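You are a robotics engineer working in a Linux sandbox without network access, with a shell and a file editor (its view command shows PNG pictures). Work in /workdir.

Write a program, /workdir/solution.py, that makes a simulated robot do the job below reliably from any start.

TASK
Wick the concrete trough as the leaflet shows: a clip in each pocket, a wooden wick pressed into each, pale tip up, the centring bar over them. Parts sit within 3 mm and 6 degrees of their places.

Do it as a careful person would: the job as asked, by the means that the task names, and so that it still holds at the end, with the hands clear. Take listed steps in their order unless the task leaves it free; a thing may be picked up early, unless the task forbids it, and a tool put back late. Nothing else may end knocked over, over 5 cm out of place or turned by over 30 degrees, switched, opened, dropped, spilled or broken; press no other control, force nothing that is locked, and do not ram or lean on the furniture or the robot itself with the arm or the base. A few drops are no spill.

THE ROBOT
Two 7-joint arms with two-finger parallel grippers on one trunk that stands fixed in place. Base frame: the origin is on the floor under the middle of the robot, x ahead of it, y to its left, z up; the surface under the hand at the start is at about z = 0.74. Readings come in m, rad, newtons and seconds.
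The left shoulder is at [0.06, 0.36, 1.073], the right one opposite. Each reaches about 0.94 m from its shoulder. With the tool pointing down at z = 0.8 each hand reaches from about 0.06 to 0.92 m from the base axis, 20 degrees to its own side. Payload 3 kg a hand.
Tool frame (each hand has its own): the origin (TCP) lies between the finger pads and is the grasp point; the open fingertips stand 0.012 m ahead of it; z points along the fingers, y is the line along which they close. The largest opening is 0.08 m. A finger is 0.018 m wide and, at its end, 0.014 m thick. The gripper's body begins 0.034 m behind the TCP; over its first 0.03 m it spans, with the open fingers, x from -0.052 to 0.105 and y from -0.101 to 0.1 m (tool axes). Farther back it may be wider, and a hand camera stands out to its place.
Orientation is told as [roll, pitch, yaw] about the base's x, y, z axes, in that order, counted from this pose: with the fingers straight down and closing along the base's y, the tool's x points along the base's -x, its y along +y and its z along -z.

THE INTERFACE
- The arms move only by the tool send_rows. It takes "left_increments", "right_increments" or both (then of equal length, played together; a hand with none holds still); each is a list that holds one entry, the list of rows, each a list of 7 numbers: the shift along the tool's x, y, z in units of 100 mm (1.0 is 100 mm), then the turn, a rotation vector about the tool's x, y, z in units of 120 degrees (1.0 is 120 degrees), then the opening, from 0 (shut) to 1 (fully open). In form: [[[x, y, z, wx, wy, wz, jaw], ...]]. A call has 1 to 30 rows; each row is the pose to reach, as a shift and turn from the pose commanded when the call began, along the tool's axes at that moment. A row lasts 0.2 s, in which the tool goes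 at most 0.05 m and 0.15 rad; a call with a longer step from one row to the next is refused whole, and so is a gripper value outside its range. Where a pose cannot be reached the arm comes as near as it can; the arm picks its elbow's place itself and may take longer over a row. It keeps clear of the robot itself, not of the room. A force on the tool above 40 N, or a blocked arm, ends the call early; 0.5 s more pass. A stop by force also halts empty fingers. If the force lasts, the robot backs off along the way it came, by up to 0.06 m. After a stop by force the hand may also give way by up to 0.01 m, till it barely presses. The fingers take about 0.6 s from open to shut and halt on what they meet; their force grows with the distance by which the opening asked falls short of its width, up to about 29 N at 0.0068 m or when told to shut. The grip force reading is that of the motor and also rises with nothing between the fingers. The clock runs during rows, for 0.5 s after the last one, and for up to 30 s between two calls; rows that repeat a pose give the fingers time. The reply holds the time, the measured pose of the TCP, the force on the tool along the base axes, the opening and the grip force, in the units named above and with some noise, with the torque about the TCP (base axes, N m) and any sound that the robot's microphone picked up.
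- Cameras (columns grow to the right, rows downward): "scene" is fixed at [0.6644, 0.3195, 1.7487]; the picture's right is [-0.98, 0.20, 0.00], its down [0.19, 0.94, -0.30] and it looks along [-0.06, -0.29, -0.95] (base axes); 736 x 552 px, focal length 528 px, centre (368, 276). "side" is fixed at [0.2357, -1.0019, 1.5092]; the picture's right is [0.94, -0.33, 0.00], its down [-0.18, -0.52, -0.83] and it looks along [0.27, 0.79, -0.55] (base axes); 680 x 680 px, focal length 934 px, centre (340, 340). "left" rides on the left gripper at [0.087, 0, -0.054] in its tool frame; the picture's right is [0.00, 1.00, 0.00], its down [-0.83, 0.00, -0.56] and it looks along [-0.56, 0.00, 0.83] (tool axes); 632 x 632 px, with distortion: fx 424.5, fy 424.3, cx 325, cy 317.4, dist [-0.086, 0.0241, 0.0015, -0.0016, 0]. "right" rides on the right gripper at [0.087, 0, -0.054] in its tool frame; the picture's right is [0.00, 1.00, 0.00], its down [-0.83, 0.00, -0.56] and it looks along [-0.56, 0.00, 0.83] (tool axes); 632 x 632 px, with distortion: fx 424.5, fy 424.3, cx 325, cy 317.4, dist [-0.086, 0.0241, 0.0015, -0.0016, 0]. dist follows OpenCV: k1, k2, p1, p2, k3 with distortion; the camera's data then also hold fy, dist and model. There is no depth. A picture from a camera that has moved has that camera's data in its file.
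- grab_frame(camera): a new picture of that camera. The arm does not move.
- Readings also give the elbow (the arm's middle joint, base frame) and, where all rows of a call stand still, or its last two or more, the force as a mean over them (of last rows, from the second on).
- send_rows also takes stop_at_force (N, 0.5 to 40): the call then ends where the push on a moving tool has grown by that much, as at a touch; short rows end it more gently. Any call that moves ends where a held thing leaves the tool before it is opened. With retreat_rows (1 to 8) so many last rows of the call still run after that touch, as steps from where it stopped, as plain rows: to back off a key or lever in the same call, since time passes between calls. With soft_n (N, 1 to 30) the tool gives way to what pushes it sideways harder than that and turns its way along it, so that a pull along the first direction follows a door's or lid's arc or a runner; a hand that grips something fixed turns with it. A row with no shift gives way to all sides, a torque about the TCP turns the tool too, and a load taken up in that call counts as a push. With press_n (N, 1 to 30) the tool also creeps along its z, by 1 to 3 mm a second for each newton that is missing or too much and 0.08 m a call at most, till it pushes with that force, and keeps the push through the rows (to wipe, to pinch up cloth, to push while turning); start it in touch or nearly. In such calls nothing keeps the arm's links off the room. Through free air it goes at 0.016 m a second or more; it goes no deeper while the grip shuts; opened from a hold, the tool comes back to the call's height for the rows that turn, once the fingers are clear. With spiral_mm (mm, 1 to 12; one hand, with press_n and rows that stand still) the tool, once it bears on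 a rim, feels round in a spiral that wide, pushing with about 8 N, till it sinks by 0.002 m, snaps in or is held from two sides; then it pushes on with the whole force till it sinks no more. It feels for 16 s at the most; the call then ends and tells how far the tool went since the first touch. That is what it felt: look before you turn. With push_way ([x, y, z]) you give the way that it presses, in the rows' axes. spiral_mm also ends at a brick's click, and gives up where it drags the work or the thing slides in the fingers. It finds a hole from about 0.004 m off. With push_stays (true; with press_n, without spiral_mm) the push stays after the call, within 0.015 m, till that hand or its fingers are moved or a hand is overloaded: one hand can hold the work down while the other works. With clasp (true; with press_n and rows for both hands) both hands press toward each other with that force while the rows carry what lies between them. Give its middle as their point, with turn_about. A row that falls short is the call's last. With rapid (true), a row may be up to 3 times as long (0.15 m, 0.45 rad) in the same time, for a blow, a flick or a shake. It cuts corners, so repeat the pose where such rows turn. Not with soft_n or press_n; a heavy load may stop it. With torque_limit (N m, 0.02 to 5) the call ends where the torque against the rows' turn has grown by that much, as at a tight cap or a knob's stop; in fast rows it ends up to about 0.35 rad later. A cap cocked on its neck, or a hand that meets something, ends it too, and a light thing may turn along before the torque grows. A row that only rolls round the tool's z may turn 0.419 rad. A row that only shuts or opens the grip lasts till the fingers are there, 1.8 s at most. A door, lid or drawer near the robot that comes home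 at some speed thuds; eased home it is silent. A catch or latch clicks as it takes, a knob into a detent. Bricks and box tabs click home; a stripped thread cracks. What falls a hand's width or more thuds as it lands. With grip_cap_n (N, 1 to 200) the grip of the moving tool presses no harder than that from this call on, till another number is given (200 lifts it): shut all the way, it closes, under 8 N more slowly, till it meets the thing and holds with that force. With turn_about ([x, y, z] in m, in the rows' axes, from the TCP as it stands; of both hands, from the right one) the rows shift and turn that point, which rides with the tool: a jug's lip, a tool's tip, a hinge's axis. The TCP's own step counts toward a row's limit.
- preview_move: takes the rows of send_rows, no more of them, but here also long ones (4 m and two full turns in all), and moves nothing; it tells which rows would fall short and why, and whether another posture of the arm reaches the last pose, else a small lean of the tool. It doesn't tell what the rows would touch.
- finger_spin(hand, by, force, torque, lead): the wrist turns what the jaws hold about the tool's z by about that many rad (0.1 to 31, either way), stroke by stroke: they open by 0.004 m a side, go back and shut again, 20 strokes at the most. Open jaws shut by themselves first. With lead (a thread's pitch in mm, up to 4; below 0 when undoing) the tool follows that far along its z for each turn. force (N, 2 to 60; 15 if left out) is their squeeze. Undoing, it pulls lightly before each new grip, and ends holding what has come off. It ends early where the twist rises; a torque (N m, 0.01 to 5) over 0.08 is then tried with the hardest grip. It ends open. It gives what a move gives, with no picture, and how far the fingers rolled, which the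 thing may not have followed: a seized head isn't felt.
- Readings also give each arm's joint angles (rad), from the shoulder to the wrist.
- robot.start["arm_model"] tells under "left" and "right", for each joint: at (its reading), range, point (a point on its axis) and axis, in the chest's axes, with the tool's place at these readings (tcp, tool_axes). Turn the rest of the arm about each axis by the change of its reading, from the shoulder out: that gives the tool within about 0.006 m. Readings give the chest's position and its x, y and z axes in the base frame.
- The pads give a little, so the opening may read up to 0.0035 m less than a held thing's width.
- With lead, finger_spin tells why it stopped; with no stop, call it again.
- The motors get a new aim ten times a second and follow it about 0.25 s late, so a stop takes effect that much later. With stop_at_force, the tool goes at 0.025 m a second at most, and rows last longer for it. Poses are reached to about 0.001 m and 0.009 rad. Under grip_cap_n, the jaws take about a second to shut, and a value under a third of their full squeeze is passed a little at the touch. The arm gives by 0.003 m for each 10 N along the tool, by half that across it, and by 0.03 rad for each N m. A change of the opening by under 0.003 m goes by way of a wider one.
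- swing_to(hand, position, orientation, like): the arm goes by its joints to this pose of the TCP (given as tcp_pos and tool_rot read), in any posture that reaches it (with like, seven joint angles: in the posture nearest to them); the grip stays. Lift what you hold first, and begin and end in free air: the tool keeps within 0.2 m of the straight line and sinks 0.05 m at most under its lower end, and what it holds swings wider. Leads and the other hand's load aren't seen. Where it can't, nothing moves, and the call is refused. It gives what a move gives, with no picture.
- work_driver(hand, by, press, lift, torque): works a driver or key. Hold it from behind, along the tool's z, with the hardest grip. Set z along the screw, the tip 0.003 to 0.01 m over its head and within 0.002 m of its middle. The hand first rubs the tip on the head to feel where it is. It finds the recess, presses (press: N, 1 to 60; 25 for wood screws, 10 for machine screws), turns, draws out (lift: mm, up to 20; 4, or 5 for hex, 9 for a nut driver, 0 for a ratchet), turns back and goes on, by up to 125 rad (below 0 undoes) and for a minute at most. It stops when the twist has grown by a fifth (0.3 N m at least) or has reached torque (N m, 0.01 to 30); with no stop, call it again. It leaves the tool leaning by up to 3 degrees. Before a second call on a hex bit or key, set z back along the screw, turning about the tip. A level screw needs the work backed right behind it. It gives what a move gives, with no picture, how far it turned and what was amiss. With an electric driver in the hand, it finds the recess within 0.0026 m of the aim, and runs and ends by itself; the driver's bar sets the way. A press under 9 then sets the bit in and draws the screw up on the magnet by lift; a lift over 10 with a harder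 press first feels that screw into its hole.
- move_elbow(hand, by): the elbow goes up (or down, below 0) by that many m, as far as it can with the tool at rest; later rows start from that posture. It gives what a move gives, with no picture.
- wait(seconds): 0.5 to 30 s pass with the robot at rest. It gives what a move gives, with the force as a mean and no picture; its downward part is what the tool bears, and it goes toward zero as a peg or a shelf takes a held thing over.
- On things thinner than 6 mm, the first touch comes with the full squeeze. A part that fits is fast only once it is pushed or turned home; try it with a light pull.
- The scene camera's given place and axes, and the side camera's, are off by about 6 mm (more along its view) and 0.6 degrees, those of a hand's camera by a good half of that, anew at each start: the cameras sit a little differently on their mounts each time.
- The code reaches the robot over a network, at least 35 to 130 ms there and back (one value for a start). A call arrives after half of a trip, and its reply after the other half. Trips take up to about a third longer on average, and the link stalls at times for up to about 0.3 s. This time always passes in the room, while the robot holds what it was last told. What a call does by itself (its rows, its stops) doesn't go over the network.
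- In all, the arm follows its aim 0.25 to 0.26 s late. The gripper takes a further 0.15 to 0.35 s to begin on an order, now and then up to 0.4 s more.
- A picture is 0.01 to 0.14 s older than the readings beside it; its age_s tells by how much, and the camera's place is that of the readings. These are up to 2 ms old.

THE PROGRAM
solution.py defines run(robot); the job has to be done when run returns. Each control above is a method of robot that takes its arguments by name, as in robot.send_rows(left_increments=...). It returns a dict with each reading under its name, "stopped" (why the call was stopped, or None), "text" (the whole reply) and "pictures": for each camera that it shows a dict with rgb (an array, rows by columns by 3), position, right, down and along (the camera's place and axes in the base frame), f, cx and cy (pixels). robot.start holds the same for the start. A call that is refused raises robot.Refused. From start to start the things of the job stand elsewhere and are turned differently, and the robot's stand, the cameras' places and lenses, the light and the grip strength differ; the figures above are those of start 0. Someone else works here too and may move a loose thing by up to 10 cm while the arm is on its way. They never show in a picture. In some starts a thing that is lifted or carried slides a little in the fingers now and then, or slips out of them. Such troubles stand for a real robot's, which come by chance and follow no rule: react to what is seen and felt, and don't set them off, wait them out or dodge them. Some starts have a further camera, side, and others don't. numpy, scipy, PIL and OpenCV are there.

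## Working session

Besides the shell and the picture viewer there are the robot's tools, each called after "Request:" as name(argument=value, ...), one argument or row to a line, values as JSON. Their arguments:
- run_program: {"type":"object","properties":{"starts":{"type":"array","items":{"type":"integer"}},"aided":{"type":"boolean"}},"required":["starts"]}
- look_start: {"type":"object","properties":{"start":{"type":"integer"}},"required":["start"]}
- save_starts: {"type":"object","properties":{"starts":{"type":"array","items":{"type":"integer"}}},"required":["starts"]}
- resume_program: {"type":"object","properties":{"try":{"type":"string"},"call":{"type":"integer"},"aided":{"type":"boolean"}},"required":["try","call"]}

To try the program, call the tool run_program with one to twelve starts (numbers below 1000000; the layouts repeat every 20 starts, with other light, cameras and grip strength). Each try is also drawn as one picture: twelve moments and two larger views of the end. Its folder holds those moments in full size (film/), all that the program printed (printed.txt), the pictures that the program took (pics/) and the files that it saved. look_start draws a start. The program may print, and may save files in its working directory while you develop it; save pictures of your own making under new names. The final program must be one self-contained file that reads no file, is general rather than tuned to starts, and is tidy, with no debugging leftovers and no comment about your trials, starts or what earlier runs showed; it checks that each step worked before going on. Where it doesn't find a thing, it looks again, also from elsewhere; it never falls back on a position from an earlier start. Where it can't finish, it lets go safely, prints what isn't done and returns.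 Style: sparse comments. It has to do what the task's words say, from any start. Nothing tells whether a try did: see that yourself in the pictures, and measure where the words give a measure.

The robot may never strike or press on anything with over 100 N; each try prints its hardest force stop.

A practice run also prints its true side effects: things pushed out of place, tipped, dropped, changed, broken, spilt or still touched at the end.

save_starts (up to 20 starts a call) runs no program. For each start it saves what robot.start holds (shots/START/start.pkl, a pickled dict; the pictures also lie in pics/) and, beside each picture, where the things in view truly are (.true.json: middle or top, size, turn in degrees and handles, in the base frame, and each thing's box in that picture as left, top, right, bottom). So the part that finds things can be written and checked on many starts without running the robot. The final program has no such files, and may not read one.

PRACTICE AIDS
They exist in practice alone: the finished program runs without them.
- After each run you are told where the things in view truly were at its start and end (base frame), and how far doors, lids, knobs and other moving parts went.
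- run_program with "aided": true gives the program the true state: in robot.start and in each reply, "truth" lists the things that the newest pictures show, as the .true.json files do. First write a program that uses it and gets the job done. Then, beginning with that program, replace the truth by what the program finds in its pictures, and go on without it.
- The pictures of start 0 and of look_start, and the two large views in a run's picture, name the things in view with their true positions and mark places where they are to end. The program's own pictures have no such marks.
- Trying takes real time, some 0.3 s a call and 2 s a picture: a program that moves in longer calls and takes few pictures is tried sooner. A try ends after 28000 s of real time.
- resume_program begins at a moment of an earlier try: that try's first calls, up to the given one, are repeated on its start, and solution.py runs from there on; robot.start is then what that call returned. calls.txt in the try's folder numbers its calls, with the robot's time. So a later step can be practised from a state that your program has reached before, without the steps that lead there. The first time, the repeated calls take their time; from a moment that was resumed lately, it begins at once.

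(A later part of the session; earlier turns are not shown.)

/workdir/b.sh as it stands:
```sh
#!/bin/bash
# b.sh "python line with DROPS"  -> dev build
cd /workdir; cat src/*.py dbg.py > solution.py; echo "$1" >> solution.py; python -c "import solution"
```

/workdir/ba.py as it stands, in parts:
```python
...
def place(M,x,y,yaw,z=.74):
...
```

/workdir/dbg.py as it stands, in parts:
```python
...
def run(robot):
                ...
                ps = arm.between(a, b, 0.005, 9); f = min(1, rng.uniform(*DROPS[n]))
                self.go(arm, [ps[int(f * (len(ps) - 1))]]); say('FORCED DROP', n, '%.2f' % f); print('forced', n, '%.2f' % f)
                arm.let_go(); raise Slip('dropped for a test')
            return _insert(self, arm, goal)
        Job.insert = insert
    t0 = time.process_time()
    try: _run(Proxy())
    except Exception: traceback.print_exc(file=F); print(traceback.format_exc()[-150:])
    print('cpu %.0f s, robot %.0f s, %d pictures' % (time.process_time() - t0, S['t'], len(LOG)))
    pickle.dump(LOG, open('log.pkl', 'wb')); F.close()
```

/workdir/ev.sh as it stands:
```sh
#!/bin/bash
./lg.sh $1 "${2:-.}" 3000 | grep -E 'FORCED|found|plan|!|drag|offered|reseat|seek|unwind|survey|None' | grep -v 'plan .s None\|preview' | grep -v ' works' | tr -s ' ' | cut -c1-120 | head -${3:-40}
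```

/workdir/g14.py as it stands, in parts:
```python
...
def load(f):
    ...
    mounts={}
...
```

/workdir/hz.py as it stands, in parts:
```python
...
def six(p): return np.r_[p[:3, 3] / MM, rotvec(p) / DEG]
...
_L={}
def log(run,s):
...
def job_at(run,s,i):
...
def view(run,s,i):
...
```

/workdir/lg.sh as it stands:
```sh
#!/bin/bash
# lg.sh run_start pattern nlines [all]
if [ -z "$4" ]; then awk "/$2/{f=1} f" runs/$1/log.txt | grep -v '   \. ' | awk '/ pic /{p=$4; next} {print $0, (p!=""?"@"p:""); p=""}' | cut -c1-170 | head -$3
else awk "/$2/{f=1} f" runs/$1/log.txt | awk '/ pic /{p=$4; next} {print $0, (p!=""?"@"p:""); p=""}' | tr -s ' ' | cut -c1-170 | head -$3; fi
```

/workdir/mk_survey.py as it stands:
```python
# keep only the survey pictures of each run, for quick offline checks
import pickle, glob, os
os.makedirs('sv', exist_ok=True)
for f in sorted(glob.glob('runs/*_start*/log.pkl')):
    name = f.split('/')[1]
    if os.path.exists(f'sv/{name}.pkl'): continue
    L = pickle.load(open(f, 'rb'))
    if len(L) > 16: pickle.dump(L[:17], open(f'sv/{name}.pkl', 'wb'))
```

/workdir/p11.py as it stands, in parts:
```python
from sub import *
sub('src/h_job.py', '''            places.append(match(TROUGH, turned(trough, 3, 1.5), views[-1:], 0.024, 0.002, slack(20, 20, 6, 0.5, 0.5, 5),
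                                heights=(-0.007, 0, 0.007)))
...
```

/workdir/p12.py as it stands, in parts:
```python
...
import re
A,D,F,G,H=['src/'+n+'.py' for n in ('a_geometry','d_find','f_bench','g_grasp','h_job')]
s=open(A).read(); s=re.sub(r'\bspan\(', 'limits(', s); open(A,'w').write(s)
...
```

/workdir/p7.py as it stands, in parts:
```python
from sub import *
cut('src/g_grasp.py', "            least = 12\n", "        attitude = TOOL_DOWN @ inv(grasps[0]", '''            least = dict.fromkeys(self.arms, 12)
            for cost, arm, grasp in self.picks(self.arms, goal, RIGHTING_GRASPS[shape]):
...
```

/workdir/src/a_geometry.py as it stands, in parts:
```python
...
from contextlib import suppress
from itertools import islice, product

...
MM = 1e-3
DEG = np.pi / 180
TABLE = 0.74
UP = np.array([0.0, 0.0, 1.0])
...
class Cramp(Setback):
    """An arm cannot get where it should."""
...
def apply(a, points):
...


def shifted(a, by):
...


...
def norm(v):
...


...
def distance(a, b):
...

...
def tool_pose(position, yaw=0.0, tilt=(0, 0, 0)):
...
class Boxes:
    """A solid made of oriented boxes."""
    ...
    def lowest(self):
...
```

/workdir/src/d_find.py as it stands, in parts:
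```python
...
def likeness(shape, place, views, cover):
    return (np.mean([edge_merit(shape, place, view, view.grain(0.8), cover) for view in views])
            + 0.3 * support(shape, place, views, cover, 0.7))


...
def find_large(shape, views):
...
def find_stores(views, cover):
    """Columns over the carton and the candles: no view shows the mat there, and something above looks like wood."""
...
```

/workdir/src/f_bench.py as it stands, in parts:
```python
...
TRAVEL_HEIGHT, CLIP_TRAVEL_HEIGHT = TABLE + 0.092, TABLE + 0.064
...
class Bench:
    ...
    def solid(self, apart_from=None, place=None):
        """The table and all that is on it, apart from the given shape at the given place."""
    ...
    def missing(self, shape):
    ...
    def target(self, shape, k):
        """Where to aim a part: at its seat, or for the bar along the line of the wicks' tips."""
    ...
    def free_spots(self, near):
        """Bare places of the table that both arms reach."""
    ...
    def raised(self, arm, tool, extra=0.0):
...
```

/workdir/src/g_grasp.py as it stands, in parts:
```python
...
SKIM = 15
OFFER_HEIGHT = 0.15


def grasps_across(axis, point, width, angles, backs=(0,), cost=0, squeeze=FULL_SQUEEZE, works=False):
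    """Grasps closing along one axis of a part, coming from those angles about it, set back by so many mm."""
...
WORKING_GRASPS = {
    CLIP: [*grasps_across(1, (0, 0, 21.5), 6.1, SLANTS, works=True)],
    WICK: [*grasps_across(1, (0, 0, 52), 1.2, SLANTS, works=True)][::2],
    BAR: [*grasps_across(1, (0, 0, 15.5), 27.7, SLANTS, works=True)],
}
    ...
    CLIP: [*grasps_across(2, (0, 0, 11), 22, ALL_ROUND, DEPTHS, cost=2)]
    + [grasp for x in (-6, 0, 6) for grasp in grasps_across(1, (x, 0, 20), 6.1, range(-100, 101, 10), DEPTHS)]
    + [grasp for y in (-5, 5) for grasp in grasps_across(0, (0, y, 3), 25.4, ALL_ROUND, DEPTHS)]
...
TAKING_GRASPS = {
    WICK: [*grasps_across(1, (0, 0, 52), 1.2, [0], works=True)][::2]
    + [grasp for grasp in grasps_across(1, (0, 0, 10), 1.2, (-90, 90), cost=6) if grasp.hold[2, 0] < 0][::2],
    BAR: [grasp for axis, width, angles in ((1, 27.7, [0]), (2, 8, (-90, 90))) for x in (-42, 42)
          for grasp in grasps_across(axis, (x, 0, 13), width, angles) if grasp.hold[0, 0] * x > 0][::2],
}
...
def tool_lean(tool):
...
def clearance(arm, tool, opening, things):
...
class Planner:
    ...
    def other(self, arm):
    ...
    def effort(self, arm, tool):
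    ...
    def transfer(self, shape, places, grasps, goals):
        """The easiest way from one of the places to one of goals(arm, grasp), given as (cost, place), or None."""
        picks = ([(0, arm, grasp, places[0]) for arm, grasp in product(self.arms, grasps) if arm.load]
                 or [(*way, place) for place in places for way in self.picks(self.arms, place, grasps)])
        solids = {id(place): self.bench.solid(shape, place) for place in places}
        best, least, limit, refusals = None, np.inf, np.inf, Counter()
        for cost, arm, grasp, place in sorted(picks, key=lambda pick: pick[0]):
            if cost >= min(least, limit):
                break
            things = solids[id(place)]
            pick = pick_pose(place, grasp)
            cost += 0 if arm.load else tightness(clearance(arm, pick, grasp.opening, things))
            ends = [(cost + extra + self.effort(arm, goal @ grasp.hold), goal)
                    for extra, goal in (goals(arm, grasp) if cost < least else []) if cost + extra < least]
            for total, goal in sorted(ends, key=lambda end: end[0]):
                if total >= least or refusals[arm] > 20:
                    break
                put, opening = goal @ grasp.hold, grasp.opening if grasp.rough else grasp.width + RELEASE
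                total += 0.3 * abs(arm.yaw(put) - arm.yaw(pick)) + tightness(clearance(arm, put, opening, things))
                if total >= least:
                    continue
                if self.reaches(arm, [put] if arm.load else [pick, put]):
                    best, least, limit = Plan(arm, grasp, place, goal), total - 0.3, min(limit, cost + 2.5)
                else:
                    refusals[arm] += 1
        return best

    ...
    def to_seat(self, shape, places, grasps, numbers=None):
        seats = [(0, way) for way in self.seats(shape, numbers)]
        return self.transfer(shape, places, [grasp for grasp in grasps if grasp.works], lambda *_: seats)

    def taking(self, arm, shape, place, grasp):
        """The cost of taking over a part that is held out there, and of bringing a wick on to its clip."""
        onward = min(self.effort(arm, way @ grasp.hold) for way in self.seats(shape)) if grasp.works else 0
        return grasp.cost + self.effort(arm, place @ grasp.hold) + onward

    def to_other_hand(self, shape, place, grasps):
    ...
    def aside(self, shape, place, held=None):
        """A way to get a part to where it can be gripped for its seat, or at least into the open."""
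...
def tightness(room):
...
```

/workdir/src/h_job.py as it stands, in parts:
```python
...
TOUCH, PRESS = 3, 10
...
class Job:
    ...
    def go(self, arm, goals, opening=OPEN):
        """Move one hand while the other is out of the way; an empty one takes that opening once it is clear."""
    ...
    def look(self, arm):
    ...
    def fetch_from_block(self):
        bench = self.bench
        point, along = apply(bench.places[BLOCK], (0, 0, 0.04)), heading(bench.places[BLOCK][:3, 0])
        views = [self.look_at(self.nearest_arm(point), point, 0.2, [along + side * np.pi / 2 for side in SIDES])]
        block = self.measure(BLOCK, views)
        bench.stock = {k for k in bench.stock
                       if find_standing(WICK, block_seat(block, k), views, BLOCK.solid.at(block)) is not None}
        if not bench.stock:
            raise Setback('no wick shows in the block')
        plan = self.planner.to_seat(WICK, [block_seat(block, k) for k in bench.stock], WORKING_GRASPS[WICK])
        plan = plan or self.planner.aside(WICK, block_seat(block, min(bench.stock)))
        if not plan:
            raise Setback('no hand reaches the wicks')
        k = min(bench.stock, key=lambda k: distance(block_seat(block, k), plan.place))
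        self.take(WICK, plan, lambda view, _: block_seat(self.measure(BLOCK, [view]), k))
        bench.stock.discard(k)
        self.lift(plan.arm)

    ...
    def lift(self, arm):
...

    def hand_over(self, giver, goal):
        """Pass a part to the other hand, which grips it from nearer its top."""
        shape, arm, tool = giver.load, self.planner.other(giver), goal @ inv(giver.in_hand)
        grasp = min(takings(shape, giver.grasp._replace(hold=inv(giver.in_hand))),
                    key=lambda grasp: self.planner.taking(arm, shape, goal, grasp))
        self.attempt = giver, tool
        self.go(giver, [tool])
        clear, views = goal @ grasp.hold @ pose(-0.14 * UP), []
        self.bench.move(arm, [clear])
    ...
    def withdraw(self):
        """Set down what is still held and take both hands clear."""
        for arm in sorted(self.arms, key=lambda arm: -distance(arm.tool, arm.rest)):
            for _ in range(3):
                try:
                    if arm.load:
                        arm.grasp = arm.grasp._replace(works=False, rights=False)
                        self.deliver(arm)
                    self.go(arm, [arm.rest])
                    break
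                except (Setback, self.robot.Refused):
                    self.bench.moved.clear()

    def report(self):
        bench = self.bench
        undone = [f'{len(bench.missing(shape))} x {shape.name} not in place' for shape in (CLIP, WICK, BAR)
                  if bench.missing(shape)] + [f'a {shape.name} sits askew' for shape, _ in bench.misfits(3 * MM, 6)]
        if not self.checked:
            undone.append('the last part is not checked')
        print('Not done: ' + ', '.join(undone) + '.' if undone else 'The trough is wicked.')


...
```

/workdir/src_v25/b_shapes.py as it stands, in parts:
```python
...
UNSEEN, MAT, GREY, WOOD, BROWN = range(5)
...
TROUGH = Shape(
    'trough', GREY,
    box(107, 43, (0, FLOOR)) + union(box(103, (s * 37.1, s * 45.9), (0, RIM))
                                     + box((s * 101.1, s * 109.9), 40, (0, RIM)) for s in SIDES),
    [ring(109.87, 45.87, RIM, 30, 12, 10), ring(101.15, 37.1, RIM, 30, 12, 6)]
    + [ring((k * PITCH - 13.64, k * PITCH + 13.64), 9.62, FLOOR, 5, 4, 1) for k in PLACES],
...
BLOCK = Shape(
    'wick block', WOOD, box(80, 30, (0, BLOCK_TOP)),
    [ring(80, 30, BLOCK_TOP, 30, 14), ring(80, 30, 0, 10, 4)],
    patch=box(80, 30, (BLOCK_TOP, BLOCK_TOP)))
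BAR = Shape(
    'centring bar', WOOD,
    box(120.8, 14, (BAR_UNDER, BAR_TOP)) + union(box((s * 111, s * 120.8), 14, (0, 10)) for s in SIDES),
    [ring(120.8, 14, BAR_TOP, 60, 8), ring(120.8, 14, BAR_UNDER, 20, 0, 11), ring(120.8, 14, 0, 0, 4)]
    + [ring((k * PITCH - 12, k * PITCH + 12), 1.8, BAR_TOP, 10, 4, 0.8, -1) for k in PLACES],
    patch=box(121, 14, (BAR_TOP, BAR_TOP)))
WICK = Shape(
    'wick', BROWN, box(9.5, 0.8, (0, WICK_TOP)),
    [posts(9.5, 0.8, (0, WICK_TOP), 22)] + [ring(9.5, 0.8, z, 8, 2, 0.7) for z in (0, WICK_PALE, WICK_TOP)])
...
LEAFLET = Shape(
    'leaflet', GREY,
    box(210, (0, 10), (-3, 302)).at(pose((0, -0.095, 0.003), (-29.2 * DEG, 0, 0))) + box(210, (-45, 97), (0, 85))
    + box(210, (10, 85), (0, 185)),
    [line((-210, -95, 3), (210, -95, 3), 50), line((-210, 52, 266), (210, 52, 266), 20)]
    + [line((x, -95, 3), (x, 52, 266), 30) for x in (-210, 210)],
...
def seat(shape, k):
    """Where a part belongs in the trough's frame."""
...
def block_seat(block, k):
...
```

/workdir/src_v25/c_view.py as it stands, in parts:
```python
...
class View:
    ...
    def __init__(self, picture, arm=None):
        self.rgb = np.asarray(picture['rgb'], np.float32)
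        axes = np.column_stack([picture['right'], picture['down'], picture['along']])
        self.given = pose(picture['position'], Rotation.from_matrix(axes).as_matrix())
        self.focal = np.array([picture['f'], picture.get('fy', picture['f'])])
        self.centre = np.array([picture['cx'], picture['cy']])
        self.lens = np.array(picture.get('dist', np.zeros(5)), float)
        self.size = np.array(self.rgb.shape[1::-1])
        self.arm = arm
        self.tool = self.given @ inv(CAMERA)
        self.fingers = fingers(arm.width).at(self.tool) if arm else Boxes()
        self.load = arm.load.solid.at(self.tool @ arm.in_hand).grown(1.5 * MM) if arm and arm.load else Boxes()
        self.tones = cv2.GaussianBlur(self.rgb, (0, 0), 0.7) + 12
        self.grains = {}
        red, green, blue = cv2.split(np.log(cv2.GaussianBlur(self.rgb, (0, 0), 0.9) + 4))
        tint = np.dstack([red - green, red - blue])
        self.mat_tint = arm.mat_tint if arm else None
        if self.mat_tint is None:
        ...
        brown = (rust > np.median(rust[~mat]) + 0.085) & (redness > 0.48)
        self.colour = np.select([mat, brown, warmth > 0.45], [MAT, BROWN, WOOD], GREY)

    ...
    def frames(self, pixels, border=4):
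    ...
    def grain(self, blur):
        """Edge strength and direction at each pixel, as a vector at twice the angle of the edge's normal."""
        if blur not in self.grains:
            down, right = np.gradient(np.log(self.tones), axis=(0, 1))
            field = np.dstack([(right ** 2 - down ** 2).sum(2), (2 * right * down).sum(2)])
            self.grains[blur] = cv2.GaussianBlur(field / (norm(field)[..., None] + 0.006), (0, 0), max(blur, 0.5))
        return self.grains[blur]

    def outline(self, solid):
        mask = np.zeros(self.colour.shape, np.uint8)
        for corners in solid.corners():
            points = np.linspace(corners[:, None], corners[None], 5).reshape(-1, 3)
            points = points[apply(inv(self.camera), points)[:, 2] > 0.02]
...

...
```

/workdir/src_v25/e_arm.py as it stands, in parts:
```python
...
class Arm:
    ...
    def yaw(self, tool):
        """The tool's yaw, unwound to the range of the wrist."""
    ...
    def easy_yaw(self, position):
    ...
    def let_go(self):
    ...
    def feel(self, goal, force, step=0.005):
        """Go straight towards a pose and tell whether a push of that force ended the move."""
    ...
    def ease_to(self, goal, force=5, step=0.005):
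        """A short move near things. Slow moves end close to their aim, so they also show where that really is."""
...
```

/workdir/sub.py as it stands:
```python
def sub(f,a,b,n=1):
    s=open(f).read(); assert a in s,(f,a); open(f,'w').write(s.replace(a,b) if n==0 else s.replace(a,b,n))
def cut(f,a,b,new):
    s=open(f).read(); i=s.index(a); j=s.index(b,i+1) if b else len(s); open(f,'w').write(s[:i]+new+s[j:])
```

```bash
cd /workdir; ls runs/026_start111; cat runs/026_start111/printed.txt; tail -4 runs/026_start111/log.txt; tail -3 runs/026_start111/calls.txt; cat /sys/fs/cgroup/memory.events /sys/fs/cgroup/memory.max /sys/fs/cgroup/memory.peak 2>/dev/null; dmesg 2>/dev/null | tail -3; echo; awk '$1>430' runs/026_start118/log.txt | grep -v '   \. \| pic ' | tr -s ' ' | cut -c1-230 | head -60
```

```text
calls.txt
film
film.png
log.txt
pics
printed.txt
solution.py
  70.3 #65   . l 6 [516.1 207.5 926.2] w79.9 e-0.6,-0.5,-0.6  q0.2  
  70.3 #66 pic 18 left
  73.8 #68   . l 10 [483.6 209.9 910.9] w79.9 e-1.0,-0.0,0.4  q0.2  
  73.8 #69 pic 19 left
67 71.2 s preview_move
68 73.8 s send_rows
69 73.8 s grab_frame

 442.0 meas wick block [-0.16 0.5 -1.04 -0. -0. -0.05] sup 1.00
 442.0 seen wick [-0.08 -0.15 1.54 2.57 -0.03 -0.07] sup 0.71 like 0.72
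 442.0 seen wick [ 1.89 2.83 2.19 5.26 -2.32 -0.26] sup 0.67 like 0.69
 442.0 seen wick [-2.32 3.58 2.16 5.9 2.3 0.65] sup 0.67 like 0.66
 442.0 plan 0s right w1/14 [ 0. 0. 52.] lean 0>0 tilt 0 [704.49 19.84 752.17] works
 442.0 > take wick 
 449.3 meas wick block [-0.32 0.29 -0.18 -0. 0. -0.02] sup 0.93
 452.1 meas wick block [-0.11 0.06 0.13 -0. 0. -0.01] sup 0.93
 462.1 > deliver right
 462.1 plan 0s right w1/14 [-0.22 -0. 52.61] lean 0>0 tilt 0 [704.49 19.84 752.17] works
 462.1 > insert right 
 467.6 meas trough [-0.76 -0.18 -0.83 0.01 0.12 0.18] sup 0.91
 467.6 load wick change [ 0.09 -0.21 0.2 0.01 0.12 0.11] sup 0.88 
 471.8 meas trough [ 0.27 0.15 0.19 0. -0. 0.02] sup 0.92
 471.8 load wick change [ 0.16 -0.09 0. -0.08 -0.05 0.04] sup 0.90 
 486.4 > inspect
 501.0 meas trough [-0.12 0.07 -0.39 0.03 -0.02 0. ] sup 0.96
 501.0 seen clip [-0.17 0.08 0.06 0.44 -0.24 -0.44] sup 0.78 like 0.43
 501.0 seen clip [-0.18 0.42 -0.95 0.58 -0.35 0.43] sup 0.71 like 0.38
 501.0 seen wick [0.02 0.97 0.89 0.59 0.17 0.22] sup 0.75 like 0.59
 501.0 > fetch wick
 512.8 meas wick block [ 0.35 -0.28 0.2 0. -0. -0.01] sup 1.00
 512.8 seen wick [-0.08 -0.16 1.5 2.55 -0.01 0.52] sup 0.93 like 0.81
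 512.8 seen wick [ 1.89 2.86 2.2 5.33 -2.33 -0.25] sup 0.67 like 0.69
 512.8 plan 0s right w1/14 [ 0. 0. 52.] lean 10>10 tilt 0 [724.52 79.14 751.04] works
 512.8 > take wick 
 519.1 meas wick block [-0.55 -0.01 -0.39 -0. 0. 0.03] sup 1.00
 521.4 meas wick block [-0.15 0.2 -0. 0.01 0.01 0.02] sup 0.96
 530.8 > deliver right
 530.8 plan 0s right w1/14 [ 1.03 0. 52.03] lean 10>10 tilt 0 [724.52 79.14 751.04] works
 530.8 > insert right 
 536.8 meas trough [-0.71 0.05 0.1 -0.03 -0.05 0. ] sup 0.84
 536.8 load wick change [-0.08 -0.23 0.11 0.02 0.01 0.21] sup 0.87 
 541.2 meas trough [-0.35 0.25 0.17 -0. 0.08 -0.01] sup 0.76
 541.2 load wick change [0.07 0.02 0.02 0.02 0.03 0.04] sup 0.85 
 555.4 > inspect
 570.8 meas trough [ 1.13 -0.24 0.19 0.04 -0.12 0. ] sup 0.96
 570.8 seen clip [-0.08 0.02 -0.49 -0.32 -0.05 0.82] sup 0.78 like 0.39
 570.8 seen wick [ 0.32 -0.51 0.11 -0.44 -0.2 -0.12] sup 0.75 like 0.58
 570.8 seen wick [-0.41 0.73 1. 0.32 0.14 0.07] sup 0.88 like 0.71
 570.8 > fetch wick
 578.3 meas wick block [ 1.21 -0.77 0.39 -0.01 -0.01 -0.11] sup 0.96
 578.3 seen wick [ 1.99 2.83 2.09 5.19 -2.31 -0.34] sup 0.67 like 0.69
 578.3 plan 0s None
 578.3 plan 0s right w1/14 [ 0. 0. 55.] lean 0>45 tilt 45 [600. -72.93 882.93] 
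 578.3 > take wick 
 584.6 meas wick block [-0.52 -0.38 -0.19 0.01 0.03 -0. ] sup 1.00
 586.9 meas wick block [-0.26 0.27 -0.13 -0. 0.01 0.01] sup 1.00
 597.9 > deliver right
 597.9 plan 0s None
 597.9 plan 0s right w1/14 [-0.81 -0. 55.71] lean 0>45 tilt 45 [600. -72.93 882.93] 
 597.9 > hand_over right 
 619.5 offered wick [598.46 -97.5 909.79] tilt 45 like 0.83 sup 0.95 1s 
 639.1 > deliver left
 639.1 plan 0s None
 639.1 plan 0s None
 639.1 plan 0s None
 639.1 ! Cramp('the left arm did not get there')
 662.9 > deliver left
 662.9 plan 0s None
```

```bash
cd /workdir && for s in 114 115; do grep -B3 -A8 "Slip(" runs/026_start$s/log.txt | tr -s ' ' | cut -c1-200; echo; done; ./ev.sh 026_start113 . 30
```

```text
 162.9 meas trough [-0.24 -0.12 -0.25 -0.03 0.06 -0.02] sup 0.55
 162.9 load clip change [-0.31 0.03 0.21 -0.1 0.23 0.3 ] sup 0.75 
 164.9 #101 . r 2 [586.7 132. 784.4] w0.1 e-0.2,-0.2,0.9 q0.4 stop=5 
 164.9 ! Slip('the clip slipped out of the fingers')
 164.9 > fetch clip
 164.9 > search clip 
 166.0 #102 . r 4 [586.7 132.5 787.9] w0.1 e-0.2,0.3,-56.2 q0.4 STOP the held thing left the 
 166.0 ! Setback('the right arm was stopped')
 166.0 > fetch clip
 166.0 > search clip 
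 167.6 #103 . r 4 [586. 132.3 840.5] w0.1 e-0.7,-0.2,-3.7 q0.4 
 170.6 #105 . r 9 [584.9 128.7 904.4] w80.0 e0.2,-1.5,-3.1 q0.5 

 111.4 plan 0s left w6/19 [-0.64 -0. 20.93] lean 1>0 tilt 0 [488.7 49.01 747.3 ] works
 111.4 > insert left 
 115.4 #90 . l 16 [700.2 159.3 826.1] w0.0 e-0.0,0.1,0.3 q0.3 
 115.4 ! Slip('the clip slipped out of the fingers')
 115.4 > fetch clip
 115.4 > search clip 
 116.1 #91 . l 3 [700.2 160.3 825.9] w0.0 e-0.0,1.1,-18.3 q0.3 STOP the held thing left the 
 116.1 ! Setback('the left arm was stopped')
 116.1 > fetch clip
 116.1 > search clip 
 117.3 #92 . l 3 [700. 159.3 844.9] w0.0 e-0.2,-1.0,0.7 q0.3 
 120.0 #94 . l 6 [701. 161.5 909.6] w80.0 e-0.4,-0.2,1.6 q0.4 

 0.0 > survey 
 98.3 found clip [903.51 215.98 751.75] tilt 0 like 0.76 sup 0.86 2s @22
 98.3 plan 0s left w6/19 [ 6. 0. 20.] lean 30>30 tilt 0 [480. -40. 742.7] 
 114.2 ! Setback('the clip was not gripped') @24
 126.1 found clip [903.43 215.9 751.67] tilt 0 like 0.74 sup 0.89 7s @27
 126.1 plan 1s left w6/19 [ 6. 0. 20.] lean 30>30 tilt 0 [480. -40. 742.7] 
 147.1 ! Setback('the clip was not gripped') @29
 159.0 found clip [903.7 215.27 751.28] tilt 0 like 0.75 sup 0.86 6s @32
 159.0 plan 0s left w6/19 [ 6. 0. 20.] lean 30>30 tilt 0 [480. -40. 742.7] 
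 178.7 ! Setback('the clip was not gripped') @34
 190.8 found clip [903.06 214.88 751.05] tilt 1 like 0.76 sup 0.91 8s @37
 190.8 plan 1s left w6/19 [ 6. 0. 20.] lean 30>30 tilt 0 [480. -40. 742.7] 
 212.8 plan 0s left w6/19 [-5.9 -0. 20.51] lean 30>30 tilt 0 [480. -40. 742.7] 
 242.7 found clip [480.57 -40.63 751.78] tilt 1 like 0.71 sup 0.81 7s @43
 306.7 found clip [696.99 274.23 751.04] tilt 1 like 0.72 sup 0.73 2s @53
 360.7 found clip [512.35 324.66 751.43] tilt 1 like 0.74 sup 0.73 2s @63
 369.3 ! Setback('the clip is not where it was') @65
 382.6 found clip [579.33 279.66 751.27] tilt 3 like 0.75 sup 0.83 8s @68
 401.7 found clip [579.07 279.7 751.68] tilt 2 like 0.73 sup 0.73 9s @71
```

```bash
cd /workdir && tail -12 runs/026_start118/calls.txt; awk '$1>630' runs/026_start118/log.txt | tr -s ' ' | cut -c1-200 | head -24; for d in runs/026_start*; do echo $(stat -c '%w' $d/log.txt | cut -c12-19) $(stat -c '%y' $d/log.txt | cut -c12-19) $d; done; free -m; cat > g21.py <<'EOF'
from hz import *
np.set_printoptions(precision=1, suppress=True, linewidth=150)
L=log('026',118); j=job_at('026',118,len(L)-1); b=j.bench
for k,p in b.places.items(): print(k.name,six(p))
print(len(b.stores.halves)); print(np.c_[b.stores.frames[:,:2,3],b.stores.halves[:,:2]][::2]/MM); print(b.loose, b.fitted.keys(), b.stock)
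EOF
python g21.py
```

```text
319 636.7 s send_rows
320 639.1 s send_rows
321 643.4 s preview_move
322 647.3 s send_rows
323 648.8 s send_rows
324 651.4 s swing_to
325 652.8 s send_rows
326 653.3 s preview_move
327 658.1 s send_rows
328 662.9 s send_rows
329 693.0 s preview_move
330 695.0 s send_rows
 630.8 #316 . l 3 [597.9 -80.6 892.6] w1.1 e-0.2,-0.3,-0.4 q0.6 grip=200 
 632.2 #317 . l 3 [597.9 -80.6 892.6] w1.1 e-0.2,-0.3,-0.4 q0.6 grip=200 
 634.0 #318 . r 3 [ 598.1 -112.9 923.6] w8.7 e-2.0,0.1,1.4 q1.1 grip=12 
 636.7 #319 . r 9 [ 600.4 -138.5 947. ] w8.7 e0.3,-0.8,0.1 q1.1 stop=10 
 639.1 #320 . l 8 [598.6 19.5 988.2] w1.1 e-1.2,-0.5,-0.4 q0.6 
 639.1 > deliver left
 639.1 plan 0s None
 639.1 plan 0s None
 639.1 plan 0s None
 639.1 ! Cramp('the left arm did not get there')
 647.3 #322 . r 15 [ 399.3 -620.7 1097.7] w8.7 e-0.8,-0.6,-2.7 q0.8 
 648.8 #323 . r 3 [ 399.3 -620.6 1100.8] w8.7 e-0.8,-0.5,-2.5 q0.8 
 651.4 #324 . r 0 [ 399.8 -620. 1103. ] w8.7 e-0.3,0.1,-0.3 q-0.0 hand=right 
 652.8 #325 . r 3 [ 400.8 -620.4 1100.8] w8.7 e0.7,-0.3,0.4 q-0.0 
 658.1 #327 . l 20 [ 589.3 52. 1098.8] w1.1 e-0.0,0.3,-0.9 q0.4 
 662.9 #328 . l 20 [ 403.5 621.1 1098.6] w1.1 e3.7,0.1,-1.1 q-0.3 
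 662.9 > deliver left
 662.9 plan 0s None
 662.9 plan 0s None
 662.9 plan 0s None
 662.9 ! Setback('there is no place for the wick')
 662.9 > deliver left
 662.9 plan 0s None
 662.9 plan 0s None
22:16:36 22:28:51 runs/026_start110
22:16:35 22:18:09 runs/026_start111
22:17:14 22:29:45 runs/026_start112
22:16:18 22:30:51 runs/026_start113
22:17:05 22:30:47 runs/026_start114
22:17:17 22:32:54 runs/026_start115
22:17:16 22:28:36 runs/026_start116
22:16:16 22:28:28 runs/026_start117
22:16:38 22:31:19 runs/026_start118
22:16:13 22:27:34 runs/026_start119
22:16:39 22:29:14 runs/026_start125
22:16:18 22:34:34 runs/026_start131
               total        used        free      shared  buff/cache   available
Mem:            3984         343        3492          13         378        3641
Swap:              0           0           0
leaflet [945.1  45.7 740.    0.    0.  -84.6]
trough [ 724.6   79.1  739.2   -0.1   -0.1 -108.4]
wick block [ 666.5 -251.5  738.8    0.     0.   -80.6]
centring bar [479.4  30.9 740.   -0.   -0.  -90.1]
47
[[ 680.  -750.   150.5   15.5]
 [ 702.5 -720.   158.    15.5]
 [ 732.5 -690.   158.    15.5]
 [ 785.  -675.   120.5   15.5]
 [ 935.  -540.    30.5   15.5]
 [1010.  -510.   105.5   15.5]
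 [ 920.  -480.    15.5   15.5]
 [ 935.  -420.    15.5   15.5]
 [ 942.5 -390.    23.    15.5]
 [1017.5 -360.    98.    15.5]
 [1032.5 -495.    83.    15.5]
 [ 972.5  450.    23.    15.5]
 [1040.  -480.    75.5   15.5]
 [1040.  -390.    75.5   15.5]
 [ 980.   495.    15.5   15.5]
 [1032.5  570.    68.    15.5]
 [1047.5 -420.    68.    15.5]
 [1032.5  540.    53.    15.5]
 [1055.  -555.    60.5   15.5]
 [1032.5  495.    38.    15.5]
 [1032.5  510.    23.    15.5]
 [1092.5 -570.    23.    15.5]
 [1100.  -585.    15.5   15.5]
 [1100.  -315.    15.5   15.5]]
[] dict_keys([(<off.Shape object at 0x7fc2a5672330>, 1), (<off.Shape object at 0x7fc2a5672330>, 0), (<off.Shape object at 0x7fc2a5672330>, -1), (<off.Shape object at 0x7fc2a4be0e90>, 1), (<off.Shape object at 0x7fc2a4be0e90>, 0)]) set()
```

```bash
cd /workdir && awk '($1>98 && $1<115) || ($1>190 && $1<213)' runs/026_start113/log.txt | tr -s ' ' | cut -c1-160; ./ev.sh 026_start131 . 30
```

```text
 98.3 #76 . l 9 [863.1 214.8 858. ] w80.1 e-1.7,-0.2,-2.6 q0.3 
 98.3 #77 pic 22 left
 98.3 found clip [903.51 215.98 751.75] tilt 0 like 0.76 sup 0.86 2s 
 98.3 plan 0s None
 98.3 plan 0s left w6/19 [ 6. 0. 20.] lean 30>30 tilt 0 [480. -40. 742.7] 
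 98.3 > take clip 
 102.7 #80 . l 7 [897.9 218.8 843.5] w19.0 e-1.6,-0.4,-2.9 q0.5 
 102.7 #81 pic 23 left
 106.2 #82 . l 14 [897. 219.1 780. ] w19.0 e-2.3,0.2,-2.7 q0.5 stop=5 
 107.2 #83 . l 2 [899.2 218.6 782.2] w19.0 e-0.1,-0.3,-0.5 q0.5 stop=5 
 107.2 #84 pic 24 left
 109.8 #85 . l 9 [898.3 219.4 759.8] w19.0 e-1.0,0.7,-0.6 q0.5 stop=5 
 111.4 #86 . l 3 [898.4 219.5 759.8] w16.6 e-0.6,0.6,-0.5 q0.5 grip=200 
 112.5 #87 . l 3 [898.3 219.5 759.8] w16.6 e-0.7,0.6,-0.5 q0.5 grip=200 
 114.2 #88 . l 3 [898.3 219.4 759.8] w18.6 e-0.7,0.5,-0.5 q0.5 grip=200 
 114.2 ! Setback('the clip was not gripped')
 114.2 > fetch clip
 114.2 > search clip 
 190.8 #137 . l 9 [847.7 227.2 894.7] w79.8 e1.0,0.8,-0.5 q0.3 
 190.8 #138 pic 37 left
 190.8 found clip [903.06 214.88 751.05] tilt 1 like 0.76 sup 0.91 8s 
 190.8 plan 0s None
 190.8 plan 1s left w6/19 [ 6. 0. 20.] lean 30>30 tilt 0 [480. -40. 742.7] 
 190.8 > take clip 
 202.1 #141 . l 7 [901.9 217.7 846. ] w19.0 e3.1,-0.1,-0.3 q0.4 
 202.1 #142 pic 38 left
 205.7 #143 . l 14 [898.2 215.7 782. ] w19.0 e-0.6,-1.9,-0.3 q0.4 stop=5 
 205.7 #144 pic 39 left
 208.3 #145 . l 9 [898.4 217.5 760.7] w19.0 e0.0,-0.2,0.5 [1.1, 1.1, 2.6] q0.4 stop=5 
 209.7 #146 . l 3 [898.8 217.8 761.8] w5.9 e0.4,0.2,1.5 [-0.3, 1.6, 3.7] q0.4 grip=200 
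 210.9 #147 . l 3 [898.8 217.7 761.8] w5.9 e0.4,0.1,1.5 [-0.7, -0.1, 4.7] q0.4 grip=200 
 212.8 #148 . l 7 [897.2 217.6 786. ] w5.9 e-1.2,-0.0,0.7 q0.4 stop=10 
 212.8 > deliver left
 212.8 plan 0s None
 212.8 plan 0s left w6/19 [-5.9 -0. 20.51] lean 30>30 tilt 0 [480. -40. 742.7] 
 0.0 > survey 
 105.9 found clip [771.34 184.02 751.36] tilt 2 like 0.73 sup 0.78 2s @22
 122.8 ! Cramp('the left arm did not get there') 
 177.5 found clip [400. 45.6 751.7] tilt 1 like 0.71 sup 0.79 7s @28
 202.3 ! Setback('the clip is not where it was') @30
 212.7 found clip [473.61 72.3 752.06] tilt 2 like 0.71 sup 0.77 7s @33
 230.8 found clip [473.15 73.35 751.5 ] tilt 2 like 0.71 sup 0.70 8s @36
 307.9 found clip [683.34 389.72 751.67] tilt 1 like 0.75 sup 0.84 2s @46
 370.0 found clip [652.63 73.72 751.7 ] tilt 1 like 0.72 sup 0.74 2s @56
 433.5 plan 0s right w1/14 [ 0. 0. 59.] lean 0>45 tilt 45 [480. 47.07 882.93] 
 450.1 plan 0s right w1/14 [ 0.13 0. 58.97] lean 0>45 tilt 45 [480. 47.07 882.93] 
 464.8 ! Slip('the wick slipped out of the fingers') 
 474.4 found wick [305.18 90.9 742.08] tilt 89 like 0.64 sup 0.82 5s @69
 490.1 found wick [304.62 89.29 742.96] tilt 89 like 0.75 sup 0.70 6s @72
 506.1 plan 0s left w18/31 [ 0. 15. 11.] lean 3>45 tilt 45 [520. -43.23 853.23] 
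 534.6 plan 0s left w18/31 [ 0. -11.94 10.56] lean 0>45 tilt 45 [520. -43.23 853.23] 
 556.3 offered wick [523.09 -66.65 877.03] tilt 46 like 0.82 sup 0.84 2s @77
 632.0 plan 0s right w18/25 [ 0. 0. 63.] lean 0>45 tilt 45 [520. -72.93 882.93] 
 647.8 plan 0s right w18/25 [-0. 0.87 63.87] lean 0>45 tilt 45 [520. -72.93 882.93] 
 666.4 offered wick [517.99 -94.7 905.75] tilt 45 like 0.76 sup 0.85 1s @88
 694.2 plan 0s left w1/14 [ 1. 0. 10.26] lean 45>45 tilt 45 [520. 76.77 853.23] 
 710.0 offered wick [520.36 54.26 877.38] tilt 45 like 0.78 sup 0.86 1s @91
 788.4 plan 0s right w18/25 [ 0. 0. 63.] lean 0>45 tilt 45 [520. -72.93 882.93] 
 803.1 plan 0s right w18/25 [ 0. -0.01 63. ] lean 0>45 tilt 45 [520. -72.93 882.93] 
 821.8 offered wick [517.04 -96.54 904.99] tilt 45 like 0.75 sup 0.79 1s @102
 844.1 plan 0s left w1/14 [0.4 0. 9.89] lean 45>45 tilt 45 [520. 76.77 853.23] 
 860.1 offered wick [519.91 52.7 876.37] tilt 45 like 0.77 sup 0.90 1s @105
```

```bash
cd /workdir && cat > p13.py <<'EOF'
from sub import *
import re
A,C,D,F,G,H=['src/'+n+'.py' for n in ('a_geometry','c_view','d_find','f_bench','g_grasp','h_job')]
# memory
sub(A,'from itertools import','from functools import cached_property\nfrom itertools import')
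sub(C,"self.rgb = np.asarray","rgb = np.asarray"); sub(C,'self.rgb','rgb',0)
sub(C,"        self.grains = {}\n","")
sub(C,"[MAT, BROWN, WOOD], GREY)","[MAT, BROWN, WOOD], GREY).astype(np.uint8)")
cut(C,"        if blur not in self.grains:","    def outline",'''        down, right = np.gradient(np.log(self.tones), axis=(0, 1))
        field = np.dstack([(right ** 2 - down ** 2).sum(2), (2 * right * down).sum(2)])
        return cv2.GaussianBlur(field / (norm(field)[..., None] + 0.006), (0, 0), max(blur, 0.5))

    @cached_property
    def fine_grain(self):
        return self.grain(0.8)

''')
sub(D,'view.grain(0.8)','view.fine_grain',0)
# clip grasps clear of the base
sub(G,"grasps_across(1, (x, 0, 20), 6.1,","grasps_across(1, (x, 0, 21.5), 6.1,")
# a held part may sit a little off the plan
sub(G,'''                total += 0.3 * abs(arm.yaw(put) - arm.yaw(pick)) + tightness(clearance(arm, put, opening, things))
''','''                room = clearance(arm, put, opening, things) + (GRIP_PLAY if arm.load else 0)
                total += 0.3 * abs(arm.yaw(put) - arm.yaw(pick)) + tightness(room)
''')
sub(G,"OFFER_HEIGHT = 0.15\n","OFFER_HEIGHT = 0.15\nGRIP_PLAY = 1.5 * MM\nEASY_REACH = 0.82\n")
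sub(G,'''        seats = [(0, way) for way in self.seats(shape, numbers)]
        return self.transfer(shape, places, [grasp for grasp in grasps if grasp.works], lambda *_: seats)
''','''        """Seats at the end of an arm's reach go first, while the hand can still lean over the nearer ones."""
        seats = self.seats(shape, numbers)

        def goals(arm, _):
            reach = np.maximum([norm(way[:3, 3] - arm.shoulder) for way in seats], EASY_REACH)
            return zip(80 * (reach.max() - reach), seats)

        return self.transfer(shape, places, [grasp for grasp in grasps if grasp.works], goals)
''')
sub(G,'''        onward = min(self.effort(arm, way @ grasp.hold) for way in self.seats(shape)) if grasp.works else 0
        return grasp.cost + self.effort(arm, place @ grasp.hold) + onward
''','''        cost = grasp.cost + self.effort(arm, place @ grasp.hold)
        if shape is WICK:
            last = arm if grasp.works else self.other(arm)
            cost += min(self.effort(last, way @ TAKING_GRASPS[WICK][0].hold) for way in self.seats(WICK))
        return cost
''')
sub('hz.py',"v.e=e;","v.e=e; v.rgb=np.asarray(e['pic']['rgb'],np.float32);")
sub('dbg.py',"print('cpu %.0f s, robot %.0f s, %d pictures' % (time.process_time() - t0, S['t'], len(LOG)))","import resource; print('cpu %.0f s, %d pictures, %d MB' % (time.process_time() - t0, len(LOG), resource.getrusage(0).ru_maxrss / 1024))")
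EOF
python p13.py && ./b.sh "" && cat > g22.py <<'EOF'
from hz import *
import resource
np.set_printoptions(precision=1, suppress=True, linewidth=150)
def show(r): return None if not r else (r.arm.side,'w%.0f'%(r.grasp.width/MM),r.grasp.hold[:3,3]/MM,'lean %.0f>%.0f'%(tool_lean(r.place@r.grasp.hold)/DEG,tool_lean(r.goal@r.grasp.hold)/DEG),r.goal[:3,3]/MM,r.grasp.works)
for run,s in [('025',s) for s in range(100,110)]+[('026',s) for s in (110,131,*range(112,120))]:
    L=log(run,s); i=[i for i,e in enumerate(L) if len(e['fitted'])==3 and e['tag']=='fetch'][0]
    j=job_at(run,s,i); b=j.bench; out=[]
    for n in range(3):
        blk=b.places[BLOCK]; r=j.planner.to_seat(WICK,[block_seat(blk,k) for k in b.stock],WORKING_GRASPS[WICK])
        if not r: out.append(('aside',show(j.planner.aside(WICK,block_seat(blk,min(b.stock)))))); break
        k=min(b.missing(WICK),key=lambda k:distance(b.target(WICK,k),r.goal)); b.fitted[WICK,k]=seat(WICK,k)
        b.stock.discard(min(b.stock,key=lambda k:distance(block_seat(blk,k),r.place))); out.append((r.arm.side[0],k,round(tool_lean(r.goal@r.grasp.hold)/DEG),round(norm(r.goal[:3,3]-r.arm.shoulder)/MM)))
    print(s,*out)
j=job_at('026',118,74); b=j.bench; print(len(b.fitted),b.stock); print(show(j.planner.aside(WICK,block_seat(b.places[BLOCK],min(b.stock)))))
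EOF
python g22.py; cat > g23.py <<'EOF'
from hz import *
import hz,resource
m=lambda t:print(t,resource.getrusage(0).ru_maxrss//1024)
m('import'); L=pickle.load(open('sv/025_start101.pkl','rb')); hz._L['025',101]=L; m('log')
vs=[view('025',101,i) for i in range(10)]; m('views')
for sh in (LEAFLET,TROUGH,BLOCK,BAR): t=time.time(); find_large(sh,vs); m((sh.name,time.time()-t))
find_stores(vs,Boxes()); m('stores')
EOF
python mk_survey.py; python g23.py
```

```text
100 ('r', -1, 0, 822) ('r', 0, 0, 783) ('r', 1, 0, 746)
101 ('r', -1, 15, 867) ('r', 0, 0, 823) ('r', 1, 10, 782)
102 ('r', 1, 0, 762) ('r', 0, 0, 717) ('r', -1, 0, 675)
103 ('r', -1, 0, 730) ('r', 0, 0, 683) ('r', 1, 0, 639)
104 ('l', 1, 0, 674) ('r', -1, 0, 676) ('r', 0, 0, 709)
105 ('l', 1, 0, 707) ('l', 0, 10, 706) ('l', -1, 25, 710)
106 ('r', -1, 0, 728) ('r', 0, 0, 735) ('r', 1, 0, 746)
107 ('r', 1, 0, 575) ('r', 0, 0, 617) ('r', -1, 0, 661)
108 ('r', -1, 5, 845) ('r', 0, 0, 804) ('r', 1, 0, 765)
109 ('l', 1, 0, 635) ('l', 0, 0, 656) ('l', -1, 0, 682)
110 ('l', 1, 15, 573) ('l', -1, 35, 563) ('r', 0, 10, 854)
131 ('aside', ('right', 'w18', array([ 0.,  0., 63.]), 'lean 0>45', array([520. , -72.9, 882.9]), False))
112 ('r', 1, 0, 599) ('r', 0, 0, 644) ('r', -1, 0, 692)
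113 ('r', -1, 0, 761) ('r', 0, 0, 790) ('r', 1, 0, 822)
114 ('r', -1, 0, 791) ('r', 0, 0, 746) ('r', 1, 0, 703)
115 ('r', -1, 0, 780) ('r', 0, 0, 726) ('r', 1, 0, 672)
116 ('r', -1, 0, 702) ('r', 0, 0, 729) ('r', 1, 0, 760)
117 ('l', 1, 0, 627) ('l', 0, 0, 625) ('l', -1, 0, 630)
118 ('l', 1, 30, 796) ('r', 0, 10, 858) ('aside', ('right', 'w18', array([ 0.,  0., 55.]), 'lean 0>0', array([600., -80., 743.]), False))
119 ('r', -1, 0, 747) ('r', 0, 0, 768) ('r', 1, 0, 793)
5 {1}
('right', 'w18', array([ 0.,  0., 55.]), 'lean 0>0', array([600., -80., 743.]), False)
import 99
log 118
views 238
('leaflet', 1.0307228565216064) 283
('trough', 1.0321273803710938) 289
('wick block', 0.7377409934997559) 289
('centring bar', 1.013014316558838) 289
stores 289
```

```bash
cd /workdir && cat > p14.py <<'EOF'
from sub import *
G='src/g_grasp.py'
cut(G,'''        """Seats at the end of an arm's reach''','    def taking(','''        """Seats far from the arm next to the part go first, while the hand can still lean over the nearer ones."""
        seats = self.seats(shape, numbers)
        shoulder = min((arm.shoulder for arm in self.arms), key=lambda point: norm(places[0][:3, 3] - point))
        reach = np.maximum([norm(way[:3, 3] - shoulder) for way in seats], EASY_REACH)
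        goals = list(zip(80 * (reach.max() - reach), seats))
        return self.transfer(shape, places, [grasp for grasp in grasps if grasp.works], lambda *_: goals)

''')
EOF
python p14.py; python g22.py | grep -E '^(10[0158]|11[038]|131)'
```

```text
100 ('r', -1, 0, 822) ('r', 0, 0, 783) ('r', 1, 0, 746)
101 ('r', -1, 15, 867) ('r', 0, 0, 823) ('r', 1, 10, 782)
105 ('l', -1, 0, 710) ('l', 0, 10, 706) ('r', 1, 0, 823)
108 ('r', -1, 5, 845) ('r', 0, 0, 804) ('r', 1, 0, 765)
110 ('l', -1, 15, 563) ('r', 0, 10, 854) ('r', 1, 0, 806)
131 ('aside', ('right', 'w18', array([ 0.,  0., 63.]), 'lean 0>45', array([520. , -72.9, 882.9]), False))
113 ('r', -1, 0, 761) ('r', 0, 0, 790) ('r', 1, 0, 822)
118 ('l', -1, 30, 788) ('r', 0, 10, 858) ('r', 1, 0, 814)
```

```bash
cd /workdir && cat > p15.py <<'EOF'
from sub import *
H='src/h_job.py'
cut(H,'''        if not plan:
            raise Cramp(arm) if arm.busy''','    def hand_over(','''        if not plan and arm.busy:
            raise Cramp(arm)
        if plan and plan.goal[2, 3] > TRAVEL_HEIGHT:
            self.hand_over(arm, plan.goal)
        else:
            self.put_down(arm, plan)

    def put_down(self, arm, plan=None):
        """Lower the load until it touches the table: as planned, or else on any bare place."""
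        bench = self.bench
        if plan:
            tool = plan.goal @ plan.grasp.hold
            self.planner.failed.append((arm, tool))
            self.go(arm, [bench.raised(arm, tool)])
            self.look(arm)
        else:
            tools = [tool_pose(spot, arm.easy_yaw(spot)) for spot in bench.free_spots(arm.tool[:3, 3])]
            self.go(arm, [bench.raised(arm, tool) for tool in tools + [arm.aim]])
        tool = shifted(arm.aim, (TABLE - arm.solid(arm.aim).lowest()) * UP)
        arm.ease_to(shifted(tool, 0.015 * UP))
        arm.feel(shifted(tool, -0.002 * UP), TOUCH, 1.2 * MM)
        self.astray, self.trail = True, [apply(arm.held, arm.load.middle)]
        arm.let_go()
        self.lift(arm)

''')
cut(H,'''                try:
                    if arm.load:''','    def report(','''                with suppress(Setback, self.robot.Refused):
                    if arm.load:
                        self.put_down(arm)
                    self.go(arm, [arm.rest])
                    break

''')
EOF
python p15.py; sed -n '/def deliver/,/def hand_over/p;/def withdraw/,/def report/p' src/h_job.py; ./b.sh ""
```

```text
    def deliver(self, arm):
        shape, held = arm.load, arm.grasp._replace(hold=inv(arm.in_hand))
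        plan = self.planner.to_seat(shape, [arm.held], [held])
        if plan:
            return self.insert(arm, plan.goal)
        plan = not (held.works and arm.busy) and self.planner.aside(shape, arm.held, held)
        if not plan and arm.busy:
            raise Cramp(arm)
        if plan and plan.goal[2, 3] > TRAVEL_HEIGHT:
            self.hand_over(arm, plan.goal)
        else:
            self.put_down(arm, plan)

    def put_down(self, arm, plan=None):
        """Lower the load until it touches the table: as planned, or else on any bare place."""
        bench = self.bench
        if plan:
            tool = plan.goal @ plan.grasp.hold
            self.planner.failed.append((arm, tool))
            self.go(arm, [bench.raised(arm, tool)])
            self.look(arm)
        else:
            tools = [tool_pose(spot, arm.easy_yaw(spot)) for spot in bench.free_spots(arm.tool[:3, 3])]
            self.go(arm, [bench.raised(arm, tool) for tool in tools + [arm.aim]])
        tool = shifted(arm.aim, (TABLE - arm.solid(arm.aim).lowest()) * UP)
        arm.ease_to(shifted(tool, 0.015 * UP))
        arm.feel(shifted(tool, -0.002 * UP), TOUCH, 1.2 * MM)
        self.astray, self.trail = True, [apply(arm.held, arm.load.middle)]
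        arm.let_go()
        self.lift(arm)

    def hand_over(self, giver, goal):
    def withdraw(self):
        """Set down what is still held and take both hands clear."""
        for arm in sorted(self.arms, key=lambda arm: -distance(arm.tool, arm.rest)):
            for _ in range(3):
                with suppress(Setback, self.robot.Refused):
                    if arm.load:
                        self.put_down(arm)
                    self.go(arm, [arm.rest])
                    break

    def report(self):
```

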